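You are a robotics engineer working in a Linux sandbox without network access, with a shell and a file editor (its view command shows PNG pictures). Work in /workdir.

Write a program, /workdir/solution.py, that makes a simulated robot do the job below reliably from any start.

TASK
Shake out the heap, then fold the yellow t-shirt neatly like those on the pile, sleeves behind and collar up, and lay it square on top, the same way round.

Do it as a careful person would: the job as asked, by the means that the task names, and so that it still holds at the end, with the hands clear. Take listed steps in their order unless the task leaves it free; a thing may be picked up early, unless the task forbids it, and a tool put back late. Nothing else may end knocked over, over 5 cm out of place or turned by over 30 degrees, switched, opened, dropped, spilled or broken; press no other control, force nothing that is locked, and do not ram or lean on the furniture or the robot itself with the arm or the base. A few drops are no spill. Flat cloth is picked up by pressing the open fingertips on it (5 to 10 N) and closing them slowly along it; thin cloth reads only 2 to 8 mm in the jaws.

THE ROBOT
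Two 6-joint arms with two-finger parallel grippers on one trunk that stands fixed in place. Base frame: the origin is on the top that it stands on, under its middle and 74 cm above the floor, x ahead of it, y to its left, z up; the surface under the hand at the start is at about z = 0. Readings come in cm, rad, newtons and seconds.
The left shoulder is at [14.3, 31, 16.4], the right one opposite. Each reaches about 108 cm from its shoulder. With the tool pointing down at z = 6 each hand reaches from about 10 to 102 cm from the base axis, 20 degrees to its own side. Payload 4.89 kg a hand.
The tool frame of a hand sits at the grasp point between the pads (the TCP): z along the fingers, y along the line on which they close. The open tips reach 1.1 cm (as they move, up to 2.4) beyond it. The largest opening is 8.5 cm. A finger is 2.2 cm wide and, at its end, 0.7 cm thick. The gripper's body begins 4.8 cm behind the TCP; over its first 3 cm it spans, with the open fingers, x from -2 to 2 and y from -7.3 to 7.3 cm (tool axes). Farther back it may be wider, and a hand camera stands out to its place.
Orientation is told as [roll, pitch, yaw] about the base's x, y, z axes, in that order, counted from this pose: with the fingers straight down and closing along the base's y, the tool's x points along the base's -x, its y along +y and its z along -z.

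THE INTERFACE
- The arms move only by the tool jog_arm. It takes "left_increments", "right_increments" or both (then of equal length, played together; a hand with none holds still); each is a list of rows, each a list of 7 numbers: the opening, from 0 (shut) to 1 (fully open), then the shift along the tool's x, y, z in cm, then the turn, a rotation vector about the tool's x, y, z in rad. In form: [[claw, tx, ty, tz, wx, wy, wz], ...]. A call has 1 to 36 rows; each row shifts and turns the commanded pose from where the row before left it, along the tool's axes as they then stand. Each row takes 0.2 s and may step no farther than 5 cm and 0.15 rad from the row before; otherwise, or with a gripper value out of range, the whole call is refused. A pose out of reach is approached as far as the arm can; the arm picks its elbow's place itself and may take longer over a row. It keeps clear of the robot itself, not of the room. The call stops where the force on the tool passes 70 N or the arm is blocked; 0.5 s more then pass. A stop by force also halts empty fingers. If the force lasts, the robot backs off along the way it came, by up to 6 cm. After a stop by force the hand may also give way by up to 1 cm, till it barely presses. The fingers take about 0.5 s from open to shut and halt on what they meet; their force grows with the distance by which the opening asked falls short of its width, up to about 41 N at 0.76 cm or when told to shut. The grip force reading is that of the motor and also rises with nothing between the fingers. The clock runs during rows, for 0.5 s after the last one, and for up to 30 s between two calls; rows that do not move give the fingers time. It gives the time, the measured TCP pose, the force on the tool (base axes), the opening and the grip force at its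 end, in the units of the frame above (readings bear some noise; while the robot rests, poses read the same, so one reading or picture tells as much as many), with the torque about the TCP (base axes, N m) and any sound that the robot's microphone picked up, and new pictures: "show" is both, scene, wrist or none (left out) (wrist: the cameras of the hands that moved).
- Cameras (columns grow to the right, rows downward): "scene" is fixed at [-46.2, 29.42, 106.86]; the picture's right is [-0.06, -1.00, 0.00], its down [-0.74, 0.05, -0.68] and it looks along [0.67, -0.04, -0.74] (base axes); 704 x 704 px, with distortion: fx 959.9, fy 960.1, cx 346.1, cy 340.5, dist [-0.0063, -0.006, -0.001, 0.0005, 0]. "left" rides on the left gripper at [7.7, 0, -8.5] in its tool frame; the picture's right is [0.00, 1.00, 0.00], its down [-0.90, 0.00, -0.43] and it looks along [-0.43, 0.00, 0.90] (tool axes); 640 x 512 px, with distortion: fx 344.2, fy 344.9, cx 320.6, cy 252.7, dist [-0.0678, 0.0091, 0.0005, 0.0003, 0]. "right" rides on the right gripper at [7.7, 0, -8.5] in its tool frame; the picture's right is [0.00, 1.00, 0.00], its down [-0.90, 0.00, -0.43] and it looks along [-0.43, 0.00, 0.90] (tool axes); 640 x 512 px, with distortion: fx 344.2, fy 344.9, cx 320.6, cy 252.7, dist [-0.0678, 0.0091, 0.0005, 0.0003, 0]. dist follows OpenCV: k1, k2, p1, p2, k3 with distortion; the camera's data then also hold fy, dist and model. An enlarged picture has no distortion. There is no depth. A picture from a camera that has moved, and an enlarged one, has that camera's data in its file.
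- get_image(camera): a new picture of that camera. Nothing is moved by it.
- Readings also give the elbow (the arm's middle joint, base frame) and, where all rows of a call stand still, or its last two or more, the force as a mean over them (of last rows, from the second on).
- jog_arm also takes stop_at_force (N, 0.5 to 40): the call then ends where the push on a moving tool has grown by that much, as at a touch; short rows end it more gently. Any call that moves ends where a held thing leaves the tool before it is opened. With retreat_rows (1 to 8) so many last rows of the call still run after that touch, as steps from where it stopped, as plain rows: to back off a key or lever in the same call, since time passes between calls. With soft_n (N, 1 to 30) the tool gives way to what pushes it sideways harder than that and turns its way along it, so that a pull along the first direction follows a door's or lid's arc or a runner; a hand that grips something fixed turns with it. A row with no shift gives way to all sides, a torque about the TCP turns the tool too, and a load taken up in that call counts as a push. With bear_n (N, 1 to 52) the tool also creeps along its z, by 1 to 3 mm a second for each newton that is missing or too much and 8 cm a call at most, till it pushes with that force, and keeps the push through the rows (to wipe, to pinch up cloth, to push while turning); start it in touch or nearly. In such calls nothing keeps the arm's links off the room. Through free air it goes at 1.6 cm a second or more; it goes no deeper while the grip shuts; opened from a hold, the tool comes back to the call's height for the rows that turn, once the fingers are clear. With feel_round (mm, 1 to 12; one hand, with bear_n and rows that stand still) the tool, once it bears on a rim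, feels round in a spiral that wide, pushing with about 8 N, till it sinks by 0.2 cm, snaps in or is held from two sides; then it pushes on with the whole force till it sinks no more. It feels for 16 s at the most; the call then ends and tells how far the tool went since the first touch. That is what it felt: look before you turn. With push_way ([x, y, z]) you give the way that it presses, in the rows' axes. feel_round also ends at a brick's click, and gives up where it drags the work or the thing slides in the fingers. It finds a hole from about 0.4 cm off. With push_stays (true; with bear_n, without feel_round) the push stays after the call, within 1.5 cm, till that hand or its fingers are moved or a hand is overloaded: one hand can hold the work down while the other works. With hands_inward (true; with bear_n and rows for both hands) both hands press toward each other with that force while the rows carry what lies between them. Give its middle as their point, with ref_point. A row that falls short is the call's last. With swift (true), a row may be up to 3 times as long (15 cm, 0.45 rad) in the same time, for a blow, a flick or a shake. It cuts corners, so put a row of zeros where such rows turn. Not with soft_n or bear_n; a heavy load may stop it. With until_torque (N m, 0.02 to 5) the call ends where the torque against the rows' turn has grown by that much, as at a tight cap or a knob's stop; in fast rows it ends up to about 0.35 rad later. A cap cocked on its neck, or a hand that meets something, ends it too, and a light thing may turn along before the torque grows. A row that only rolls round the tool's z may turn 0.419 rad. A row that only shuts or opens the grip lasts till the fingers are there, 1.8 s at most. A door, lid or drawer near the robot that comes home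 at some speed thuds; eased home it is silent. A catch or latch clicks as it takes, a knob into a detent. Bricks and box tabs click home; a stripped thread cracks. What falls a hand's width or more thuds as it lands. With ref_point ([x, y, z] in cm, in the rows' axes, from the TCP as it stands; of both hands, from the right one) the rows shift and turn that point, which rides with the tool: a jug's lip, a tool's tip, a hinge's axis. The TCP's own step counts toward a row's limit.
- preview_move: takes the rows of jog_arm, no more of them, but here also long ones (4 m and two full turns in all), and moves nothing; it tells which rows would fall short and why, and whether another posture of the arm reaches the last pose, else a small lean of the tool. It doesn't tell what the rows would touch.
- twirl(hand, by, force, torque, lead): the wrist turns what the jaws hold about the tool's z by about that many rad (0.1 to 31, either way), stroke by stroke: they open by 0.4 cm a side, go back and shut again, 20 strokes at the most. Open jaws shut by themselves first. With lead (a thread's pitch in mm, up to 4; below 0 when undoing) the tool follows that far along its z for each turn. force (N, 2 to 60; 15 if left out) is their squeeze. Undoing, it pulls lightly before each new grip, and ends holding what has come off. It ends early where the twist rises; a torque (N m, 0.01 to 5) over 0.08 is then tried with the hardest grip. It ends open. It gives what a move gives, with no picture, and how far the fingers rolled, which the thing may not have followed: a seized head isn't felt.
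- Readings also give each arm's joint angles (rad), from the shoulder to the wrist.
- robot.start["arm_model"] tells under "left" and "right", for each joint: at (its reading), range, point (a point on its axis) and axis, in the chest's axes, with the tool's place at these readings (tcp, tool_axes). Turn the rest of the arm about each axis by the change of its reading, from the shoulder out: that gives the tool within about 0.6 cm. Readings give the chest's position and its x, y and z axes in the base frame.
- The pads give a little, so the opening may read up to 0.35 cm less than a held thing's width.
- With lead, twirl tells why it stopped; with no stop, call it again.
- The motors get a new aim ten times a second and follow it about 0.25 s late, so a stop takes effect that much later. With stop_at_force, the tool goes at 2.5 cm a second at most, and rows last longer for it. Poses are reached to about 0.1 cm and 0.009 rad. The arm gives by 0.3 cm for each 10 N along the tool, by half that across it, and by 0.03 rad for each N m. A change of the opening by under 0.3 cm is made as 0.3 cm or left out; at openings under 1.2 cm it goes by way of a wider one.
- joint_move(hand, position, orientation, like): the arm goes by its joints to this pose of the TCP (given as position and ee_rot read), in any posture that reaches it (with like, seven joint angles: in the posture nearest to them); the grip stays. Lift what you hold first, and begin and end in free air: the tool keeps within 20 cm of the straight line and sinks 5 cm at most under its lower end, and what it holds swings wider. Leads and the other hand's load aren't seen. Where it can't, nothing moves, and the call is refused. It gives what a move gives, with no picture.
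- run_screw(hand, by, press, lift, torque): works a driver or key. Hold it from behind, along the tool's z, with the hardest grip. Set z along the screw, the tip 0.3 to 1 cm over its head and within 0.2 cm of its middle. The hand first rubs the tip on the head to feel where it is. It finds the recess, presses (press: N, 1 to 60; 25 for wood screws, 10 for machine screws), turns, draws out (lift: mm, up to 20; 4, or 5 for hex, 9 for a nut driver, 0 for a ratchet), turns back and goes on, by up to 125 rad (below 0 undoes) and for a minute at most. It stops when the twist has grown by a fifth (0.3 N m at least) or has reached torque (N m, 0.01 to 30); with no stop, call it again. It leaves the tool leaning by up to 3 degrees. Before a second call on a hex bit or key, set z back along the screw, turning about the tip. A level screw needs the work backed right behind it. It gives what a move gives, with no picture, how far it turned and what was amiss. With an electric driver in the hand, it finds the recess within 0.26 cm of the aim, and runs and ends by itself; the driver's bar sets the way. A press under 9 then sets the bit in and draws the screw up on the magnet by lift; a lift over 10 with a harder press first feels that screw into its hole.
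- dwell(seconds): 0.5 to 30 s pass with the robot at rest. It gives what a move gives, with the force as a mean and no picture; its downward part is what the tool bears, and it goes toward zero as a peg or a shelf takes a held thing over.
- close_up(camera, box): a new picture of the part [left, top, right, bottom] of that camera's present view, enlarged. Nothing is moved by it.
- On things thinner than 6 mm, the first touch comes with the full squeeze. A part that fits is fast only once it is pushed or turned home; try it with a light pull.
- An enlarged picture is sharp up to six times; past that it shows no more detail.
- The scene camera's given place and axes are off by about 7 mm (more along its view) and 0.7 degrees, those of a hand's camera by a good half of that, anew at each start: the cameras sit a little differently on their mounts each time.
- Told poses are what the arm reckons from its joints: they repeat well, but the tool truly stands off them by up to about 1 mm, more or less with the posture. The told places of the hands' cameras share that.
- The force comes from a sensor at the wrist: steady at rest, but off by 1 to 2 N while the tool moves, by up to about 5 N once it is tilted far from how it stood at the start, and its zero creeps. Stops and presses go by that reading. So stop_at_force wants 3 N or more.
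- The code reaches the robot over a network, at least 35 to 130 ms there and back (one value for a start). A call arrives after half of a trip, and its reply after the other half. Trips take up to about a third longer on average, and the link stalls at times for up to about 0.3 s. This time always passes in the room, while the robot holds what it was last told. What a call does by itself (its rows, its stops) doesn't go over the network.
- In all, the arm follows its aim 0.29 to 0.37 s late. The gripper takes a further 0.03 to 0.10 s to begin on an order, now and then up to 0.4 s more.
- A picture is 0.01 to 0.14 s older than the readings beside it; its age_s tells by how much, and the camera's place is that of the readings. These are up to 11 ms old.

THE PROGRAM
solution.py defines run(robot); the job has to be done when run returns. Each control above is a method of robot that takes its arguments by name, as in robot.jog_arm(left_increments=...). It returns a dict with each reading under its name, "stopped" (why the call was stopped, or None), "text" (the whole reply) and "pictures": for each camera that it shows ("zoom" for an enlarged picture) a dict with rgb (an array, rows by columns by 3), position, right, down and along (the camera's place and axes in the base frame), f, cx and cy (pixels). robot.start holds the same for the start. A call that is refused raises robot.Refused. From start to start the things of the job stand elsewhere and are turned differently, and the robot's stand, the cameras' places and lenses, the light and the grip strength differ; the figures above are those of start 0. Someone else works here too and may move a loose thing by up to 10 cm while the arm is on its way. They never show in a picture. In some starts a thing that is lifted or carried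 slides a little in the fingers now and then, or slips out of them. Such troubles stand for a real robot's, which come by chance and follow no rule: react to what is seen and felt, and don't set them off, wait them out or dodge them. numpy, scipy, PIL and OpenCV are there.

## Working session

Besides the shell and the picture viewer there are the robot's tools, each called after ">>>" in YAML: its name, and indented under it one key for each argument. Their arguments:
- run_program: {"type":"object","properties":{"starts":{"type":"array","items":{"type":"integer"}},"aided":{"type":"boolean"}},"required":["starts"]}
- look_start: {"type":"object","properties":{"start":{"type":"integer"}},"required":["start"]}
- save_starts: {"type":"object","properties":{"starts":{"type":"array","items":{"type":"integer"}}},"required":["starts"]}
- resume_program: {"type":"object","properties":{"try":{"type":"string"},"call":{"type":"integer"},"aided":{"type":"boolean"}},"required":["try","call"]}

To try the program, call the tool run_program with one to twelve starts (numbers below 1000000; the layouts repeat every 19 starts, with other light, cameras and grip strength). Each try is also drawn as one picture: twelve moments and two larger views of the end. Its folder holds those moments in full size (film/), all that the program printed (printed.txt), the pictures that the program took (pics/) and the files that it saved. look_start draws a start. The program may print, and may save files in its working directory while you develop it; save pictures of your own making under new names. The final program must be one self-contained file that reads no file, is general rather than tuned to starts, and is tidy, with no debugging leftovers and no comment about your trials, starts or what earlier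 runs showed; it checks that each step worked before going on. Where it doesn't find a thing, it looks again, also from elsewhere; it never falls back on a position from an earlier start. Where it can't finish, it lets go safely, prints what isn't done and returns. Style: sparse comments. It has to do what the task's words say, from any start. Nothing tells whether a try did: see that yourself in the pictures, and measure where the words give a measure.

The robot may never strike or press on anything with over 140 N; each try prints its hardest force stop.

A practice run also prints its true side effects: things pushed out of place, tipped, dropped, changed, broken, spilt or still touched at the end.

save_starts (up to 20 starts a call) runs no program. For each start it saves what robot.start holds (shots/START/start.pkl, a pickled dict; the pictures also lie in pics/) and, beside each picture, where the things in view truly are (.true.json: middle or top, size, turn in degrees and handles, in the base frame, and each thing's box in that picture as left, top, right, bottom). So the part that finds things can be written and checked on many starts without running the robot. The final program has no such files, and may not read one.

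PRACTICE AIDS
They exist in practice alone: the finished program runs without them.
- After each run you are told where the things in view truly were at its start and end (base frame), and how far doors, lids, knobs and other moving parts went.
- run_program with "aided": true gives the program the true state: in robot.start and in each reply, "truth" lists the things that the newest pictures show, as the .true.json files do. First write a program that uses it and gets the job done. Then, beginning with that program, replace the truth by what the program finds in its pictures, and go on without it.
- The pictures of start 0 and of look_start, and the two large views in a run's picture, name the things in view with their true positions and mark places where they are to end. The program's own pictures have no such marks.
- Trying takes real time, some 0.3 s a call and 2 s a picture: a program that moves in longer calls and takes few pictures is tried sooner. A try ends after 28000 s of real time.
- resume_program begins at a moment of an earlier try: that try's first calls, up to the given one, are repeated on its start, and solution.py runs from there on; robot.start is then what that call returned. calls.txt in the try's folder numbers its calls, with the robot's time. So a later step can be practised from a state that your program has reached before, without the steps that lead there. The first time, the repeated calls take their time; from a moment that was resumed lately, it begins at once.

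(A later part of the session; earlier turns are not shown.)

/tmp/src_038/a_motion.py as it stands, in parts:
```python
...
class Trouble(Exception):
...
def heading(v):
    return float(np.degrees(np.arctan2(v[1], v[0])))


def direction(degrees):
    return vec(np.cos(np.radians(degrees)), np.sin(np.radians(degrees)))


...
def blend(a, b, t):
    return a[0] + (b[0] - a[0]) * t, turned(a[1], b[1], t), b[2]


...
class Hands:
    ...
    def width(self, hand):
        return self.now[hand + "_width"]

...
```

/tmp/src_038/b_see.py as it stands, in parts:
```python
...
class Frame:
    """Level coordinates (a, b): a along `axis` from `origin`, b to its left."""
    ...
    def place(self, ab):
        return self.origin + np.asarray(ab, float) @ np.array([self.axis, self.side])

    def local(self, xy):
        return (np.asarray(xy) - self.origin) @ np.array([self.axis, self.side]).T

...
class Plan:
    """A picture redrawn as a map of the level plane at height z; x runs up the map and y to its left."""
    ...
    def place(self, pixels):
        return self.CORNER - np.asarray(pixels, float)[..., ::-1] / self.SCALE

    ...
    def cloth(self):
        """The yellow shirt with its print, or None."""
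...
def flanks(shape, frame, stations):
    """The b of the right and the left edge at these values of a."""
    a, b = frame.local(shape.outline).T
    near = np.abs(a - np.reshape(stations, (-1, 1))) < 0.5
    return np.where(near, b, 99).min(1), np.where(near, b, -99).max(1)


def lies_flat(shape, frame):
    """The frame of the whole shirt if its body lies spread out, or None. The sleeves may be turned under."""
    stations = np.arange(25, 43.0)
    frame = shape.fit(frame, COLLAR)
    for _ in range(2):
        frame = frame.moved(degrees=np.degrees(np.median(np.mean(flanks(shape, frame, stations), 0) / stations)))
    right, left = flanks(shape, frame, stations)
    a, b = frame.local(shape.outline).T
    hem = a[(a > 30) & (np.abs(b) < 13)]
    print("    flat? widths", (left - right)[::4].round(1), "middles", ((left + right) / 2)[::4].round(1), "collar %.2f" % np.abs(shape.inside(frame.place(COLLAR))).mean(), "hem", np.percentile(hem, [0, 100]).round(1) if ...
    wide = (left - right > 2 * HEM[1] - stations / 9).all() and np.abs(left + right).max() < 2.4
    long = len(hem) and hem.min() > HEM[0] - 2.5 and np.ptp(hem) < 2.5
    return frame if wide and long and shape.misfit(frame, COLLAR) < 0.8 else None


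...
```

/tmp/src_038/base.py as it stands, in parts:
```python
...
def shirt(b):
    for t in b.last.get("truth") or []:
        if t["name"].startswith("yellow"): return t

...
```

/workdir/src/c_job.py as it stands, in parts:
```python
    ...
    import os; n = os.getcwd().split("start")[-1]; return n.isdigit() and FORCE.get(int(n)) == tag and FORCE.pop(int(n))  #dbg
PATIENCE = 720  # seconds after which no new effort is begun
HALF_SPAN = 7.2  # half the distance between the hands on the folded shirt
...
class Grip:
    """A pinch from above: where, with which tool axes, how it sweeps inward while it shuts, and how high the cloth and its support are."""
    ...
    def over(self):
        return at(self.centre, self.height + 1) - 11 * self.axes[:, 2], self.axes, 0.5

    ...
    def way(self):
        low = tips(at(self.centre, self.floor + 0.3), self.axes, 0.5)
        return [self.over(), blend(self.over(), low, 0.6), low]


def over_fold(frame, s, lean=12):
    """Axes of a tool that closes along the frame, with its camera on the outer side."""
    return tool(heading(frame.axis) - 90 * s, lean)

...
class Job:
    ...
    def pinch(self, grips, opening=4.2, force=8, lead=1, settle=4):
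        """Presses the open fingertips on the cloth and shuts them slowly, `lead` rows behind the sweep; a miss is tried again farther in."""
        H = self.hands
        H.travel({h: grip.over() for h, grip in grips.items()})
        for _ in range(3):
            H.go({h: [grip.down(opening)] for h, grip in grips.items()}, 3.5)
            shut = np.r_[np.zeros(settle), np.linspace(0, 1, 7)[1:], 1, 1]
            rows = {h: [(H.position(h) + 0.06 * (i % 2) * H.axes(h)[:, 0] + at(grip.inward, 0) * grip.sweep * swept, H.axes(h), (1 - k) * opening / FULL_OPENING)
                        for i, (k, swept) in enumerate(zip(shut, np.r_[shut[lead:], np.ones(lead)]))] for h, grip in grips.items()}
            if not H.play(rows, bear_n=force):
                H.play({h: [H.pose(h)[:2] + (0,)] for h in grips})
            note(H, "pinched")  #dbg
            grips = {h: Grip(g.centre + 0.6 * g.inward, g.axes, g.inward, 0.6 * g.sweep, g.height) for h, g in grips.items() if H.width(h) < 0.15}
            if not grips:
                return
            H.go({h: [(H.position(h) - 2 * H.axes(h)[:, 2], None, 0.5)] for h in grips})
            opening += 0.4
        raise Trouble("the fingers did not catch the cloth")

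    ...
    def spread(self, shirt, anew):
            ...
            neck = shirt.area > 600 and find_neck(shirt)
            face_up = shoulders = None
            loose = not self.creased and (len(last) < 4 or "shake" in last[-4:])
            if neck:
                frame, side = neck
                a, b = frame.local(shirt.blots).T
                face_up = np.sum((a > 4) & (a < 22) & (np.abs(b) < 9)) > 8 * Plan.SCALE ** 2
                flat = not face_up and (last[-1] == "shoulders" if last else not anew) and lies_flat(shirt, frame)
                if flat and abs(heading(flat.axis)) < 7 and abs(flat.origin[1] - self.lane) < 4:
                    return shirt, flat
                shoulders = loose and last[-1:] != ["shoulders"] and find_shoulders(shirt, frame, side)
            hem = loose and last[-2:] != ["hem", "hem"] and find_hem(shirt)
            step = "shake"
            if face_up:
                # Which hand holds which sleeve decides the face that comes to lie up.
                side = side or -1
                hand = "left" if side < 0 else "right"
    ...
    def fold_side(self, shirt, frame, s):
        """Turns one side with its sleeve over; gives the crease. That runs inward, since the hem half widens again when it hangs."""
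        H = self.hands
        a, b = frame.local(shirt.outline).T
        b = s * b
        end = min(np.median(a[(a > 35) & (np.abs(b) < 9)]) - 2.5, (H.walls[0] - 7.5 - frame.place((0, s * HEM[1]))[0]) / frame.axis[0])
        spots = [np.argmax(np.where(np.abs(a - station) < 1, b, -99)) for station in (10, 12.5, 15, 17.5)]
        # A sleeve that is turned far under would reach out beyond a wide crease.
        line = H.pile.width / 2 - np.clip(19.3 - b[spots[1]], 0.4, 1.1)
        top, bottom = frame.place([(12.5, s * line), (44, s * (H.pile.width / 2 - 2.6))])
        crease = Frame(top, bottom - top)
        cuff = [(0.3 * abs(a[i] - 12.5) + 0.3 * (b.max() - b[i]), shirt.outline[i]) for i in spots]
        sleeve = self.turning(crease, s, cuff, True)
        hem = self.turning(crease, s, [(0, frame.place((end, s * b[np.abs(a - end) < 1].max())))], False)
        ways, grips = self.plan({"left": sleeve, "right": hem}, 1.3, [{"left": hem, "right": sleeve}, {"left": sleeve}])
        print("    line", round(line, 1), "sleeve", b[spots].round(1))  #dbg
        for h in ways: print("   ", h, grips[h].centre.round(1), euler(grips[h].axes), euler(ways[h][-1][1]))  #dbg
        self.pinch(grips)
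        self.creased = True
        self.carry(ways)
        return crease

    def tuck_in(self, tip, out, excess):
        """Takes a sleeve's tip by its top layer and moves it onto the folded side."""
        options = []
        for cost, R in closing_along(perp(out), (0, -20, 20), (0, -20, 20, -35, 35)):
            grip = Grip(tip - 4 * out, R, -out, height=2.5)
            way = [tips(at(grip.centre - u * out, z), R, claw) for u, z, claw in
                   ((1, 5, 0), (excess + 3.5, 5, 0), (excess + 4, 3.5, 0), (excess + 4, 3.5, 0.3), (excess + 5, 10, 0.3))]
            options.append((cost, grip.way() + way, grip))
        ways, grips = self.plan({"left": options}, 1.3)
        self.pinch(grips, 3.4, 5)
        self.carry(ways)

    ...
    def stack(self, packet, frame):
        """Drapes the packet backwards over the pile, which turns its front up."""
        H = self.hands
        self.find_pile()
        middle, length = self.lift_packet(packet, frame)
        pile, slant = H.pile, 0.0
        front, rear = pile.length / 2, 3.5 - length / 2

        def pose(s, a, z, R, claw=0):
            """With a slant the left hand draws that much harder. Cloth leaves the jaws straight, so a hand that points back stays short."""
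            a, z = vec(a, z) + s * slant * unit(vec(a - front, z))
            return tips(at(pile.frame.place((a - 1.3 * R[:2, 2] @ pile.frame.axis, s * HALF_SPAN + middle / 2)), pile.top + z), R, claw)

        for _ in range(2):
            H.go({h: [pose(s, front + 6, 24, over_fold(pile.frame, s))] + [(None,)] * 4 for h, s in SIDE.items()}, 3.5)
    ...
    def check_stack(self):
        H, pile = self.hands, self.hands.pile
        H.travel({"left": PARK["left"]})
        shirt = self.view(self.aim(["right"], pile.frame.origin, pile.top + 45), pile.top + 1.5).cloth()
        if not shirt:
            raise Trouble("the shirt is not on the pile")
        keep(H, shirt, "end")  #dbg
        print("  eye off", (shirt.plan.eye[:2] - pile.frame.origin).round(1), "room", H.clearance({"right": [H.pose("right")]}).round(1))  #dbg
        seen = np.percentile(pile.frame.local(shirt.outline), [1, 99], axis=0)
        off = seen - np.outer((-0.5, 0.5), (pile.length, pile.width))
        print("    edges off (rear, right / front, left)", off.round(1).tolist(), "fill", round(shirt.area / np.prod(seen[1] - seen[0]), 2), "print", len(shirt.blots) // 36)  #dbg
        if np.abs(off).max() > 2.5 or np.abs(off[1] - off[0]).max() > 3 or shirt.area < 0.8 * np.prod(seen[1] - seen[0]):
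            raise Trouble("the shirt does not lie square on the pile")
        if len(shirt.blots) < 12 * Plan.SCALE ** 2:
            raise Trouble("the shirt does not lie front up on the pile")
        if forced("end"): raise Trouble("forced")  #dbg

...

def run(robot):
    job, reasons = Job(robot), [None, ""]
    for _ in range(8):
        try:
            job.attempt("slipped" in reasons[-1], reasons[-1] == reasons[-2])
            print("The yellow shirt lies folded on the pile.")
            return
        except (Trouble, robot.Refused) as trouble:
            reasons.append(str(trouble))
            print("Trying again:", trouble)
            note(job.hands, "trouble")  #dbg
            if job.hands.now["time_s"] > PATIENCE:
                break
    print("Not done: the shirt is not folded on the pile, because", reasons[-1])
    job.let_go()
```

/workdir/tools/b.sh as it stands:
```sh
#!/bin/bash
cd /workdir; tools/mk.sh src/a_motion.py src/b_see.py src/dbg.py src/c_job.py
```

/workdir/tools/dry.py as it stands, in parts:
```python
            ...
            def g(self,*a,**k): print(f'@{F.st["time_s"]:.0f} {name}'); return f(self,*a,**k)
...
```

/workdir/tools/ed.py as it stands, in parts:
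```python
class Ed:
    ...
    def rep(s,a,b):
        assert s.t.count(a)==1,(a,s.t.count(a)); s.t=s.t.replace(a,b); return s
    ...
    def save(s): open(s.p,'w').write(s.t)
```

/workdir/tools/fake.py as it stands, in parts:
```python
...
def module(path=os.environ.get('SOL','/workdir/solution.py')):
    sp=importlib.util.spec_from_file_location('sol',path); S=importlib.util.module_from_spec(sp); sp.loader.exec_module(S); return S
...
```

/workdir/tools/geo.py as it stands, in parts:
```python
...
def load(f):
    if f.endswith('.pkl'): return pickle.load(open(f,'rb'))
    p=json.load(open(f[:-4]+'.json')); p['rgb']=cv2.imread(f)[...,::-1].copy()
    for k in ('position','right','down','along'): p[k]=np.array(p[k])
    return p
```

View /workdir/view/ends.png

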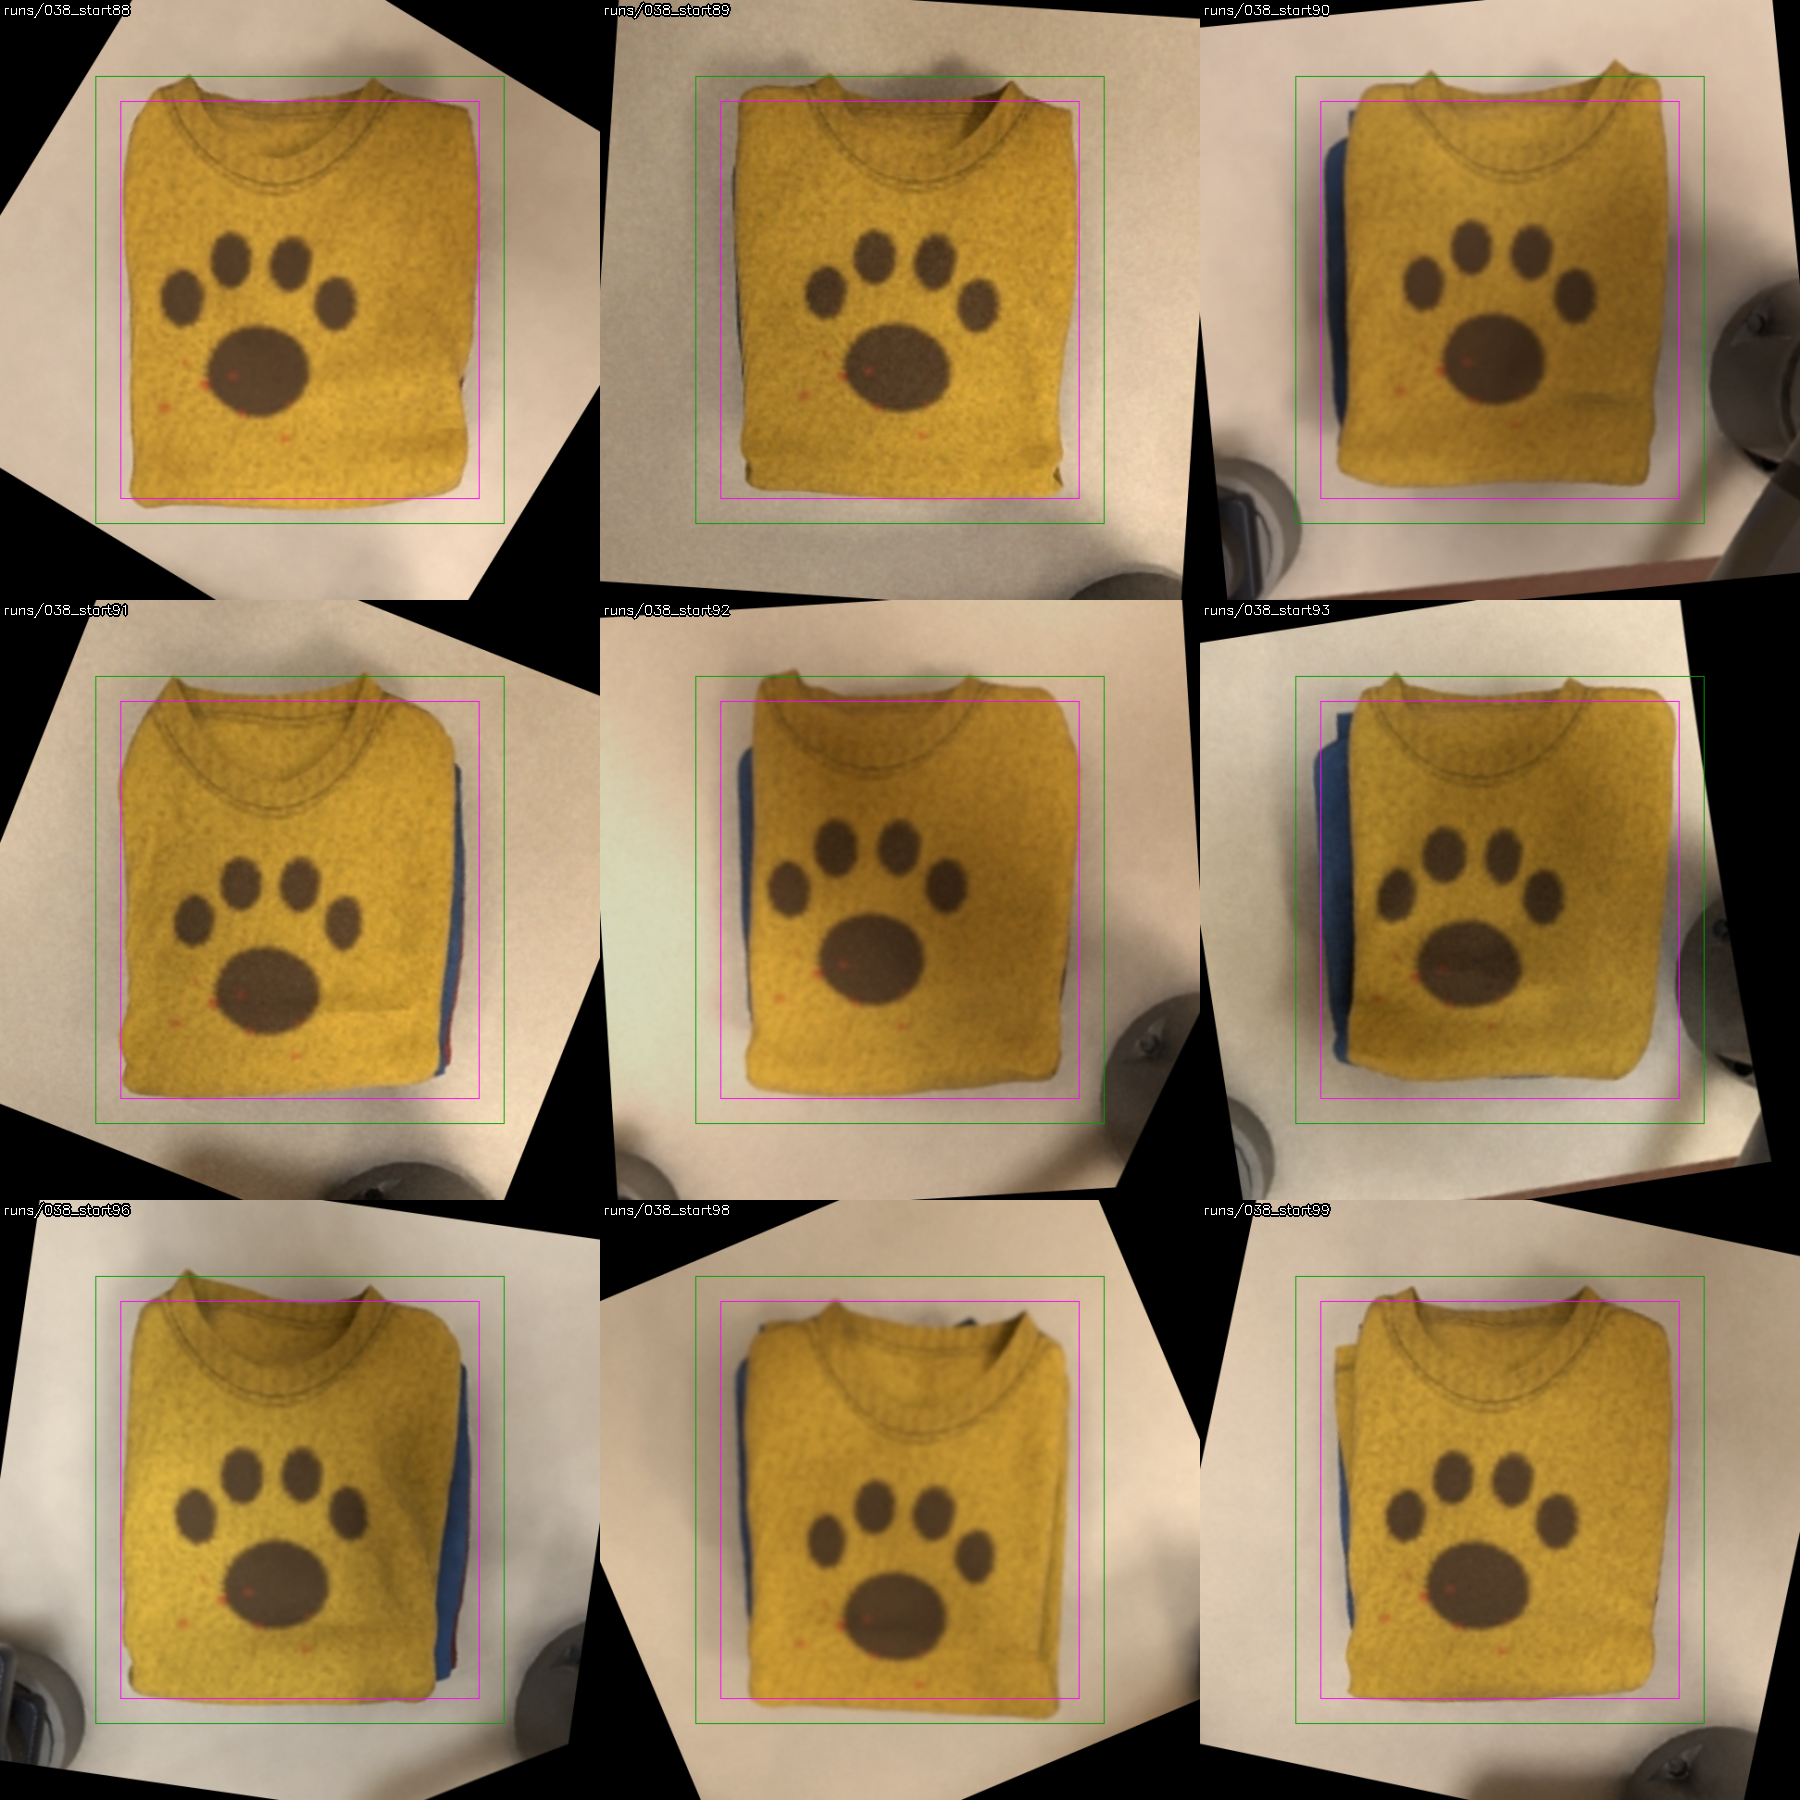

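```bash
cd /workdir && python - <<'EOF'
import sys; sys.path.insert(0,'tools')
from ed import Ed
e=Ed('c_job.py')
e.rep('PATIENCE = 720 ','PATIENCE = 1000 ')
e.rep('''        return [self.over(), blend(self.over(), low, 0.6), low]
''','''        return [self.over(), blend(self.over(), low, 0.6), low]

    def deeper(self):
        height = self.height - 0.6 * max(0.0, self.height - self.floor - 0.7)
        return Grip(self.centre + 0.6 * self.inward, self.axes, self.inward, 0.6 * self.sweep, height, self.floor)
''')
e.rep('''{h: Grip(g.centre + 0.6 * g.inward, g.axes, g.inward, 0.6 * g.sweep, g.height) for h, g in grips.items() if H.width(h) < 0.15}''',
      '''{h: grip.deeper() for h, grip in grips.items() if H.width(h) < 0.15}''')
e.rep('''if flat and abs(heading(flat.axis)) < 7 and abs(flat.origin[1] - self.lane) < 4:''',
      '''if flat and abs(heading(flat.axis)) < 7 and abs(flat.origin[1] - self.lane) < 4 and flat.origin[0] < 13.3:''')
e.rep('''        line = H.pile.width / 2 - np.clip(19.3 - b[spots[1]], 0.4, 1.1)
        top, bottom = frame.place([(12.5, s * line), (44, s * (H.pile.width / 2 - 2.6))])
''','''        line = H.pile.width / 2 + 0.2 * s
        top, bottom = frame.place([(12.5, s * (line - np.clip(19.2 - b[spots[1]], 0, 0.9))), (44, s * (line - 2.4))])
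''')
e.rep('''((1, 5, 0), (excess + 3.5, 5, 0), (excess + 4, 3.5, 0), (excess + 4, 3.5, 0.3), (excess + 5, 10, 0.3))''',
      '''((1, 5, 0), (excess + 2.8, 5, 0), (excess + 3.3, 3.5, 0), (excess + 3.3, 3.5, 0.3), (excess + 4.3, 10, 0.3))''')
e.rep('pile.length / 2, 3.5 - length / 2','pile.length / 2, 3.0 - length / 2')
e.save()
e=Ed('b_see.py')
e.rep('np.ptp(hem) < 2.5','np.ptp(hem) < 3.2')
e.save()
EOF
tools/b.sh; (for g in "0 1 2 3 4" "5 6 7 8 9" "10 11 12 13 14" "15 16 17 18"; do python tools/dry.py -q $g > "/tmp/dry_${g// /_}.txt" 2>&1 & done; wait); cat /tmp/dry_0_* /tmp/dry_5_* /tmp/dry_10_* /tmp/dry_15_* | cut -c1-150; nproc
```

```text
===== 0
@0 survey walls [64.  75.2]
@0 survey pile [ 22.8 -15.4] 31.0 [25.4 22.6  6.5]
@79 fold_side     choose: room 0.8 cost 3.4
@79 fold_side   tight 0.8 (0.8, 'left', 'joint/reach', 0)
@118 stack pile [ 22.9 -15.4] 31.0 [25.4 22.6  6.5]
@118 stack   shoulder gaps [6.7, 6.6, 6.5, 6.4, 6.3, 6.0, 5.5, 5.5, 5.2, 5.8]
@140 check_stack   eye off [ 0. -0.] room 8.3
@140 check_stack The yellow shirt lies folded on the pile.
@140 check_stack lane 24.0 time 144 cpu 21
===== 1
@0 survey walls [64.  65.3]
@0 survey pile [ 18.  -17.6] 7.8 [25.2 22.4  7. ]
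@117 stack pile [ 18.  -17.6] 8.1 [25.2 22.4  7. ]
@117 stack   shoulder gaps [-0.8, -0.4, 0.0, 0.8, 1.6, 2.5, 2.9, 2.9, 3.1, 2.7]
@139 check_stack   eye off [0. 0.] room 3.7
@139 check_stack The yellow shirt lies folded on the pile.
@139 check_stack lane 20.3 time 142 cpu 20
===== 2
@0 survey walls [64.  75.2]
@0 survey pile [ 22.5 -14.1] -27.2 [25.3 22.6  6.6]
@118 stack pile [ 22.6 -14.1] -26.9 [25.4 22.5  6.6]
@118 stack   shoulder gaps [2.4, 2.9, 3.6, 5.0, 7.3, 9.8, 11.3, 11.3, 11.9, 10.5]
@141 check_stack   eye off [0. 0.] room 6.9
@141 check_stack The yellow shirt lies folded on the pile.
@141 check_stack lane 24.0 time 144 cpu 20
===== 3
@0 survey walls [64.  65.3]
@0 survey pile [ 28.7 -20.3] -23.0 [25.3 22.5  6.7]
@117 stack pile [ 28.6 -20.3] -23.2 [25.3 22.5  6.7]
@117 stack   shoulder gaps [-0.2, 0.1, 0.6, 1.6, 3.2, 5.2, 6.2, 6.2, 6.7, 5.6]
@139 check_stack   eye off [0. 0.] room 5.3
@139 check_stack The yellow shirt lies folded on the pile.
@139 check_stack lane 20.2 time 143 cpu 22
===== 4
@0 survey walls [64.  65.3]
@0 survey pile [ 25.8 -21.8] 11.8 [25.3 22.5  6.7]
@92 fold_side     choose: room 0.9 cost 3.7
@116 stack pile [ 25.8 -21.8] 11.9 [25.4 22.5  6.7]
@116 stack   shoulder gaps [2.9, 3.0, 3.2, 3.4, 3.6, 3.9, 3.8, 3.8, 3.6, 3.9]
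@138 check_stack   eye off [0. 0.] room 5.8
@138 check_stack The yellow shirt lies folded on the pile.
@138 check_stack lane 18.5 time 142 cpu 15
===== 5
@0 survey walls [64.  65.3]
@0 survey pile [ 20.5 -13.8] 14.6 [25.4 22.6  6.6]
@117 stack pile [ 20.5 -13.8] 14.5 [25.4 22.6  6.6]
@117 stack   shoulder gaps [3.2, 3.4, 3.5, 3.7, 4.0, 4.3, 4.3, 4.3, 4.3, 4.3]
@139 check_stack   eye off [ 0. -0.] room 6.1
@139 check_stack The yellow shirt lies folded on the pile.
@139 check_stack lane 24.0 time 143 cpu 24
===== 6
@0 survey walls [64.  65.3]
@0 survey pile [ 18.8 -14.4] -0.8 [25.1 22.3  7. ]
@117 stack pile [ 18.9 -14.4] -0.9 [25.2 22.4  7. ]
@117 stack   shoulder gaps [-0.9, -0.6, -0.2, 0.7, 2.1, 4.0, 5.0, 5.0, 5.5, 4.4]
@139 check_stack   eye off [ 0. -0.] room 3.1
@139 check_stack The yellow shirt lies folded on the pile.
@139 check_stack lane 22.2 time 143 cpu 21
===== 7
@0 survey walls [64.  55.5]
@0 survey pile [ 14.4 -22.2] -8.2 [25.2 22.3  7. ]
@79 fold_side     choose: room 0.9 cost 3.6
@79 fold_side   tight 0.9 (0.9, 'left', 'wall', 'el', 6)
@79 fold_side   tight travel 0.9 (0.9, 'left', 'wall', 'el', 0)
@92 fold_side     choose: room 0.9 cost 3.8
@117 stack pile [ 14.3 -22.2] -8.3 [25.1 22.4  7. ]
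@117 stack   shoulder gaps [-1.3, -1.3, -1.3, -1.2, -0.6, 0.8, 1.5, 1.5, 1.8, 1.1]
@117 stack   tight 0.7 (0.7, 'right', 'pile', 'sh', 3)
@139 check_stack   eye off [-0.  6.] room 1.7
@139 check_stack The yellow shirt lies folded on the pile.
@139 check_stack lane 18.5 time 142 cpu 20
===== 8
@0 survey walls [64.  65.3]
@0 survey pile [ 22.1 -19.1] 15.1 [25.2 22.4  6.9]
@117 stack pile [ 22.2 -19.1] 15.1 [25.2 22.4  6.9]
@117 stack   shoulder gaps [2.0, 2.3, 2.6, 3.2, 3.9, 4.3, 4.3, 4.3, 4.3, 4.3]
@139 check_stack   eye off [ 0. -0.] room 4.4
@139 check_stack The yellow shirt lies folded on the pile.
@139 check_stack lane 19.7 time 142 cpu 20
===== 9
@0 survey walls [64.  55.5]
@0 survey pile [ 14.3 -20.7] -4.7 [25.2 22.4  6.9]
@78 fold_side     choose: room 0.9 cost 3.5
@78 fold_side   tight 0.9 (0.9, 'left', 'wall', 'el', 6)
@78 fold_side   tight travel 0.9 (0.9, 'left', 'wall', 'el', 0)
@92 fold_side     choose: room 0.9 cost 3.7
@116 stack pile [ 14.3 -20.7] -4.8 [25.3 22.5  6.9]
@116 stack   shoulder gaps [-1.2, -1.2, -1.2, -1.2, -0.6, 1.2, 2.2, 2.2, 2.6, 1.7]
@139 check_stack   eye off [0. 6.] room 2.2
@139 check_stack The yellow shirt lies folded on the pile.
@139 check_stack lane 18.5 time 143 cpu 15
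===== 10
@0 survey walls [64.  55.5]
@0 survey pile [ 24.8 -22.9] -9.2 [25.3 22.5  6.7]
@78 fold_side   tight 1.0 (1.0, 'left', 'wall', 'el', 6)
@78 fold_side   tight travel 1.0 (1.0, 'left', 'wall', 'el', 0)
@91 fold_side     choose: room 0.9 cost 3.7
@116 stack pile [ 24.8 -22.9] -9.0 [25.4 22.5  6.7]
@116 stack   shoulder gaps [-0.4, 0.1, 0.5, 1.0, 1.6, 2.0, 2.2, 2.2, 2.3, 2.1]
@138 check_stack   eye off [0. 0.] room 3.1
@138 check_stack The yellow shirt lies folded on the pile.
@138 check_stack lane 18.5 time 141 cpu 20
===== 11
@0 survey walls [64.  55.5]
@0 survey pile [ 30.8 -27.8] -6.0 [25.2 22.4  7. ]
@78 fold_side     choose: room 0.9 cost 3.6
@78 fold_side   tight 0.9 (0.9, 'left', 'wall', 'el', 6)
@78 fold_side   tight travel 0.9 (0.9, 'left', 'wall', 'el', 0)
@91 fold_side     choose: room 0.9 cost 3.8
@116 stack pile [ 30.8 -27.8] -5.9 [25.1 22.4  7. ]
@116 stack   shoulder gaps [2.9, 3.0, 3.2, 3.4, 3.7, 4.0, 3.8, 3.8, 3.7, 3.9]
@138 check_stack   eye off [0. 0.] room 6.1
@138 check_stack The yellow shirt lies folded on the pile.
@138 check_stack lane 18.5 time 142 cpu 21
===== 12
@0 survey walls [64.  55.5]
@0 survey pile [ 29.8 -22.2] 30.9 [25.3 22.5  6.8]
@78 fold_side   tight 1.0 (1.0, 'left', 'wall', 'el', 6)
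@78 fold_side   tight travel 1.0 (1.0, 'left', 'wall', 'el', 0)
@91 fold_side     choose: room 0.9 cost 3.7
@116 stack pile [ 29.7 -22.2] 31.1 [25.2 22.4  6.8]
@116 stack   shoulder gaps [6.6, 6.6, 6.5, 6.4, 6.3, 6.1, 5.7, 5.7, 5.6, 6.0]
@138 check_stack   eye off [ 0. -0.] room 7.3
@138 check_stack The yellow shirt lies folded on the pile.
@138 check_stack lane 18.5 time 142 cpu 23
===== 13
@0 survey walls [64.  55.5]
@0 survey pile [ 31.5 -23.2] 4.0 [25.4 22.6  6.6]
@81 fold_side   tight 1.0 (1.0, 'left', 'wall', 'el', 6)
@81 fold_side   tight travel 1.0 (1.0, 'left', 'wall', 'el', 0)
@94 fold_side     choose: room 0.9 cost 3.8
@119 stack pile [ 31.5 -23.2] 3.9 [25.4 22.6  6.6]
@119 stack   shoulder gaps [6.2, 6.3, 6.4, 6.5, 6.7, 6.8, 6.7, 6.7, 6.6, 6.8]
@141 check_stack   eye off [ 0. -0.] room 8.7
@141 check_stack The yellow shirt lies folded on the pile.
@141 check_stack lane 18.5 time 144 cpu 22
===== 14
@0 survey walls [64.  55.5]
@0 survey pile [ 14.8 -19.7] -5.9 [25.4 22.6  6.6]
@78 fold_side   tight 1.0 (1.0, 'left', 'wall', 'el', 6)
@78 fold_side   tight travel 1.0 (1.0, 'left', 'wall', 'el', 0)
@92 fold_side     choose: room 0.9 cost 3.7
@116 stack pile [ 14.8 -19.7] -5.9 [25.4 22.6  6.6]
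@116 stack   shoulder gaps [-0.9, -0.9, -0.9, -0.9, 0.3, 2.5, 3.5, 3.5, 3.9, 2.9]
@138 check_stack   eye off [0. 0.] room 2.4
@138 check_stack The yellow shirt lies folded on the pile.
@138 check_stack lane 18.5 time 142 cpu 15
===== 15
@0 survey walls [64.  65.3]
@0 survey pile [ 27.5 -25.4] 20.8 [25.3 22.4  6.8]
@92 fold_side     choose: room 0.9 cost 3.8
@116 stack pile [ 27.4 -25.4] 21.1 [25.2 22.4  6.8]
@116 stack   shoulder gaps [3.3, 3.6, 3.9, 4.3, 4.7, 5.0, 4.8, 4.8, 4.7, 4.9]
@138 check_stack   eye off [0. 0.] room 4.4
@138 check_stack The yellow shirt lies folded on the pile.
@138 check_stack lane 18.5 time 142 cpu 22
===== 16
@0 survey walls [64.  65.3]
@0 survey pile [ 21.5 -21.6] -4.1 [25.1 22.4  7. ]
@92 fold_side     choose: room 0.9 cost 3.7
@117 stack pile [ 21.4 -21.6] -4.0 [25.1 22.4  7. ]
@117 stack   shoulder gaps [-1.2, -0.9, -0.6, 0.0, 0.7, 1.4, 1.7, 1.7, 1.8, 1.5]
@139 check_stack   eye off [-0.  0.] room 2.9
@139 check_stack The yellow shirt lies folded on the pile.
@139 check_stack lane 18.5 time 142 cpu 23
===== 17
@0 survey walls [64.  55.5]
@0 survey pile [ 15.6 -21.4] -9.0 [25.2 22.4  7. ]
@79 fold_side     choose: room 0.9 cost 3.5
@79 fold_side   tight 0.9 (0.9, 'left', 'wall', 'el', 6)
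@79 fold_side   tight travel 0.9 (0.9, 'left', 'wall', 'el', 0)
@92 fold_side     choose: room 0.9 cost 3.8
@116 stack pile [ 15.7 -21.4] -9.1 [25.2 22.4  7. ]
@116 stack   shoulder gaps [-1.3, -1.3, -1.3, -1.3, -0.7, 1.3, 2.3, 2.3, 2.7, 1.8]
@139 check_stack   eye off [0. 6.] room 2.3
@139 check_stack The yellow shirt lies folded on the pile.
@139 check_stack lane 18.5 time 142 cpu 21
===== 18
@0 survey walls [64.  55.5]
@0 survey pile [ 25.6 -21. ] 23.9 [25.2 22.3  7. ]
@78 fold_side     choose: room 0.9 cost 3.6
@78 fold_side   tight 0.9 (0.9, 'left', 'wall', 'el', 6)
@78 fold_side   tight travel 0.9 (0.9, 'left', 'wall', 'el', 0)
@91 fold_side     choose: room 0.8 cost 3.6
@91 fold_side   tight 0.9 (0.9, 'left', 'own', 'cam', 0)
@116 stack pile [ 25.6 -21. ] 23.8 [25.2 22.4  7. ]
@116 stack   shoulder gaps [4.3, 4.5, 4.8, 5.2, 5.6, 6.1, 5.9, 5.9, 5.8, 6.0]
@138 check_stack   eye off [-0.  0.] room 5.8
@138 check_stack The yellow shirt lies folded on the pile.
@138 check_stack lane 18.6 time 143 cpu 22
2
```

```bash
cd /workdir && cat > /tmp/bulge.py <<'EOF'
import sys,glob,pickle,re,json,os; sys.path.insert(0,'/workdir/tools')
from fake import *
S=module(); np.set_printoptions(precision=1,suppress=True,linewidth=200)
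for r in sorted(glob.glob('/workdir/runs/03[58]_start*')+glob.glob('/workdir/runs/026_start*')):
    for f in sorted(glob.glob(r+'/v*_end.pkl')):
        txt=open(r+'/printed.txt').read()
        m=re.findall(r'^pile \[ *([-\d.]+) +([-\d.]+) *\] ([-\d.]+) \[ *([\d.]+) +([\d.]+) +([\d.]+)',txt,re.M)
        if not m: continue
        cx,cy,ang,L,W,top=map(float,m[-1])
        p=pickle.load(open(f,'rb')); sh=S.Plan(p,top+1.5,p.get('walls',np.array([64,60.]))).cloth()
        if not sh: continue
        F=S.Frame((cx,cy),S.direction(ang)); ab=F.local(sh.outline)
        seen=np.percentile(ab,[1,99],axis=0)
        st=np.linspace(seen[0,0]+2,seen[1,0]-3,20)
        out=[]
        for fl in np.abs(S.flanks(sh,F,st)):
            k,c=S.theilslopes(fl,st)[:2]; out.append((fl-k*st-c).max())
        print(r[-11:],os.path.basename(f),np.array(out),'size',seen[1]-seen[0]-(L,W))
EOF
python /tmp/bulge.py
```

```text
026_start59 v11_end.pkl [0.3 0.1] size [1.7 0.4]
026_start62 v11_end.pkl [0.2 0.5] size [ 2.7 -0. ]
026_start63 v11_end.pkl [0.3 0.3] size [ 0.8 -0.6]
026_start64 v11_end.pkl [0.2 0.2] size [1.1 0.1]
026_start66 v11_end.pkl [0.1 0.5] size [-0.1 -0.1]
026_start67 v13_end.pkl [0.6 0.8] size [ 0.3 -1.1]
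026_start68 v12_end.pkl [0.2 0.2] size [1.6 0.1]
026_start69 v13_end.pkl [0.2 0.5] size [1.1 2.3]
026_start72 v11_end.pkl [0.2 0.3] size [1.1 0.1]
026_start73 v11_end.pkl [0.2 0.1] size [0.6 0.2]
026_start75 v12_end.pkl [0.4 0.7] size [ 3. -1.]
035_start77 v18_end.pkl [0.2 0.6] size [ 2.3 -0.7]
035_start79 v15_end.pkl [0.1 0.2] size [0.2 1.1]
035_start80 v14_end.pkl [0.  0.3] size [ 0.5 -2.1]
035_start82 v19_end.pkl [0.2 0.6] size [ 0.8 -1.1]
035_start83 v14_end.pkl [0.  0.6] size [ 0.4 -0.5]
035_start84 v13_end.pkl [0.1 0.1] size [ 1.5 -0.1]
035_start85 v22_end.pkl [0.1 0.3] size [ 0.7 -0.3]
035_start86 v13_end.pkl [0.2 0.1] size [0.9 0.4]
035_start87 v13_end.pkl [0.2 0.1] size [ 1.8 -0.1]
038_start88 v13_end.pkl [0.1 0.3] size [ 0.9 -0.7]
038_start89 v15_end.pkl [0.2 0.2] size [ 0.6 -1.3]
038_start90 v13_end.pkl [0.1 0.4] size [ 0.8 -2.1]
038_start91 v13_end.pkl [0.1 0.4] size [ 0.9 -1.6]
038_start92 v14_end.pkl [0.2 0.2] size [ 0.7 -2.1]
038_start93 v35_end.pkl [0.  0.2] size [-0.5 -2.3]
038_start94 v15_end.pkl [0.2 0.2] size [ 1.6 -0.5]
038_start95 v13_end.pkl [1.1 0.2] size [ 0.7 -0.3]
038_start96 v13_end.pkl [0.1 0.2] size [ 1.1 -1.7]
038_start97 v13_end.pkl [0.3 0.3] size [0.1 0.1]
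038_start98 v25_end.pkl [0.  0.1] size [ 0.6 -2.3]
038_start99 v16_end.pkl [0.1 0.6] size [ 0.4 -1.5]
```

```bash
cd /workdir && for f in runs/0{2,3}*/printed.txt; do n=$(grep -c "truth blue" $f); if [ $n -gt 1 ]; then echo $f; grep "truth blue" $f | head -5; fi; done | head -60; for f in runs/038*/printed.txt; do grep "^pile" $f | tr '\n' '|'; echo; done
```

```text
runs/022_start19/printed.txt
    truth blue [22.9, -15.4, 5.2] 31.0
    truth blue [22.8, -15.5, 5.2] 30.0
runs/022_start22/printed.txt
    truth blue [28.7, -20.3, 5.2] -23.0
    truth blue [28.6, -20.3, 5.2] -23.0
runs/035_start79/printed.txt
    truth blue [28.7, -20.3, 5.2] -23.0
    truth blue [28.6, -20.3, 5.2] -23.0
pile [ 29.6 -22.7] 31.5 [24.2 21.6  5.9]|pile [ 29.6 -22.6] 31.5 [24.2 21.6  5.9]|
pile [ 31.9 -23.8] 3.7 [23.7 21.3  6.3]|pile [ 31.9 -23.9] 3.7 [23.8 21.2  6.3]|
pile [ 14.7 -20.6] -5.1 [23.5 21.1  6.5]|pile [ 14.6 -20.6] -5.5 [23.5 21.1  6.5]|
pile [ 27.2 -24.8] 21.6 [23.7 21.2  6.1]|pile [ 27.3 -24.8] 21.6 [23.7 21.2  6.1]|
pile [ 21.1 -21.9] -3.5 [23.8 21.4  6.3]|pile [ 21.1 -21.9] -3.5 [23.8 21.4  6.3]|
pile [ 15.6 -22.2] -9.4 [23.6 21.3  6.5]|pile [ 15.5 -22.1] -8.8 [23.6 21.2  6.5]|
pile [ 25.9 -21.3] 23.9 [23.8 21.3  6. ]|pile [ 25.9 -21.2] 24.0 [23.8 21.3  6. ]|
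pile [ 23.3 -15.4] 30.6 [23.8 21.3  5.8]|pile [ 23.3 -15.4] 30.6 [23.8 21.3  5.8]|
pile [ 17.7 -17.3] 8.0 [23.7 21.2  6.6]|pile [ 17.6 -17.3] 8.1 [23.7 21.2  6.6]|
pile [ 22.6 -15. ] -26.6 [23.4 21.1  7.1]|pile [ 22.6 -15. ] -26.7 [23.4 21.1  7.1]|
pile [ 28.2 -20.9] -22.9 [23.6 21.2  5.8]|pile [ 28.2 -20.9] -22.9 [23.6 21.2  5.8]|
pile [ 25.6 -22.1] 11.7 [23.6 21.1  6. ]|pile [ 25.6 -22.1] 11.8 [23.6 21.1  6. ]|
```

```bash
cd /workdir && sed -i "s/np.array(out),'size'/np.array(out),sh.plan.coloured() and sh.plan.coloured().middle,'size'/" /tmp/bulge.py && python /tmp/bulge.py | awk '{print $1,$5,$6}' | grep -v None; python -c "import pyflakes; print('pyflakes')"; python -c "import pycodestyle; print('pcs')"; awk 'length>140 && !/#dbg/' src/a_motion.py src/b_see.py src/c_job.py | wc -l;  awk 'length>130 && !/#dbg/' src/a_motion.py src/b_see.py src/c_job.py | wc -l; awk 'length>120 && !/#dbg/' src/a_motion.py src/b_see.py src/c_job.py | wc -l
```

```text
026_start62 [ 43.8
026_start63 [ 43.2
026_start72 [ 41.7
035_start77 [ 2.7
035_start79 [ 42.8
035_start80 [ 43.8
035_start82 [ 41.5
035_start83 [ 2.8
035_start85 [ 3.3
038_start93 [ 7.6
038_start98 [ 44.8
10
32
68Traceback (most recent call last):
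  File "<string>", line 1, in <module>
    import pyflakes; print('pyflakes')
    ^^^^^^^^^^^^^^^
ModuleNotFoundError: No module named 'pyflakes'
Traceback (most recent call last):
  File "<string>", line 1, in <module>
    import pycodestyle; print('pcs')
    ^^^^^^^^^^^^^^^^^^
ModuleNotFoundError: No module named 'pycodestyle'
```

```bash
cd /workdir && python - <<'EOF'
import sys; sys.path.insert(0,'tools')
from ed import Ed
e=Ed('c_job.py')
e.rep('''        if np.abs(off).max() > 2.5 or np.abs(off[1] - off[0]).max() > 3 or shirt.area < 0.8 * np.prod(seen[1] - seen[0]):
            raise Trouble("the shirt does not lie square on the pile")
''','''        if np.abs(off).max() > 2.5 or (np.abs(off[1] - off[0]) > (3, 2.5)).any():
            raise Trouble("the shirt does not lie square on the pile")
        stations = np.linspace(seen[0, 0] + 2, seen[1, 0] - 3, 20)
        sides = np.abs(flanks(shirt, pile.frame, stations))
        bulge = max(np.max(side - np.polyval(theilslopes(side, stations)[:2], stations)) for side in sides)
        print("    bulge", round(bulge, 1))  #dbg
        if bulge > 1.5 or shirt.area < 0.8 * np.prod(seen[1] - seen[0]):
            raise Trouble("something sticks out of the folded shirt")
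''')
i=e.s.index('def run(robot):') if hasattr(e,'s') else None
print([a for a in dir(e) if not a.startswith('_')])
e.save()
EOF
cat tools/ed.py; awk 'length>128 && !/#dbg/ {print FILENAME":"FNR": "length}' src/a_motion.py src/b_see.py src/c_job.py | wc -l
```

```text
['between', 'p', 'rep', 'save', 't']
class Ed:
    def __init__(s,p): s.p='/workdir/src/'+p; s.t=open(s.p).read()
    def rep(s,a,b):
        assert s.t.count(a)==1,(a,s.t.count(a)); s.t=s.t.replace(a,b); return s
    def between(s,a,b,new):
        assert s.t.count(a)==1,(a,s.t.count(a))
        i=s.t.index(a); j=s.t.index(b,i) if b else len(s.t); s.t=s.t[:i]+new+s.t[j:]; return s
    def save(s): open(s.p,'w').write(s.t)
35
```

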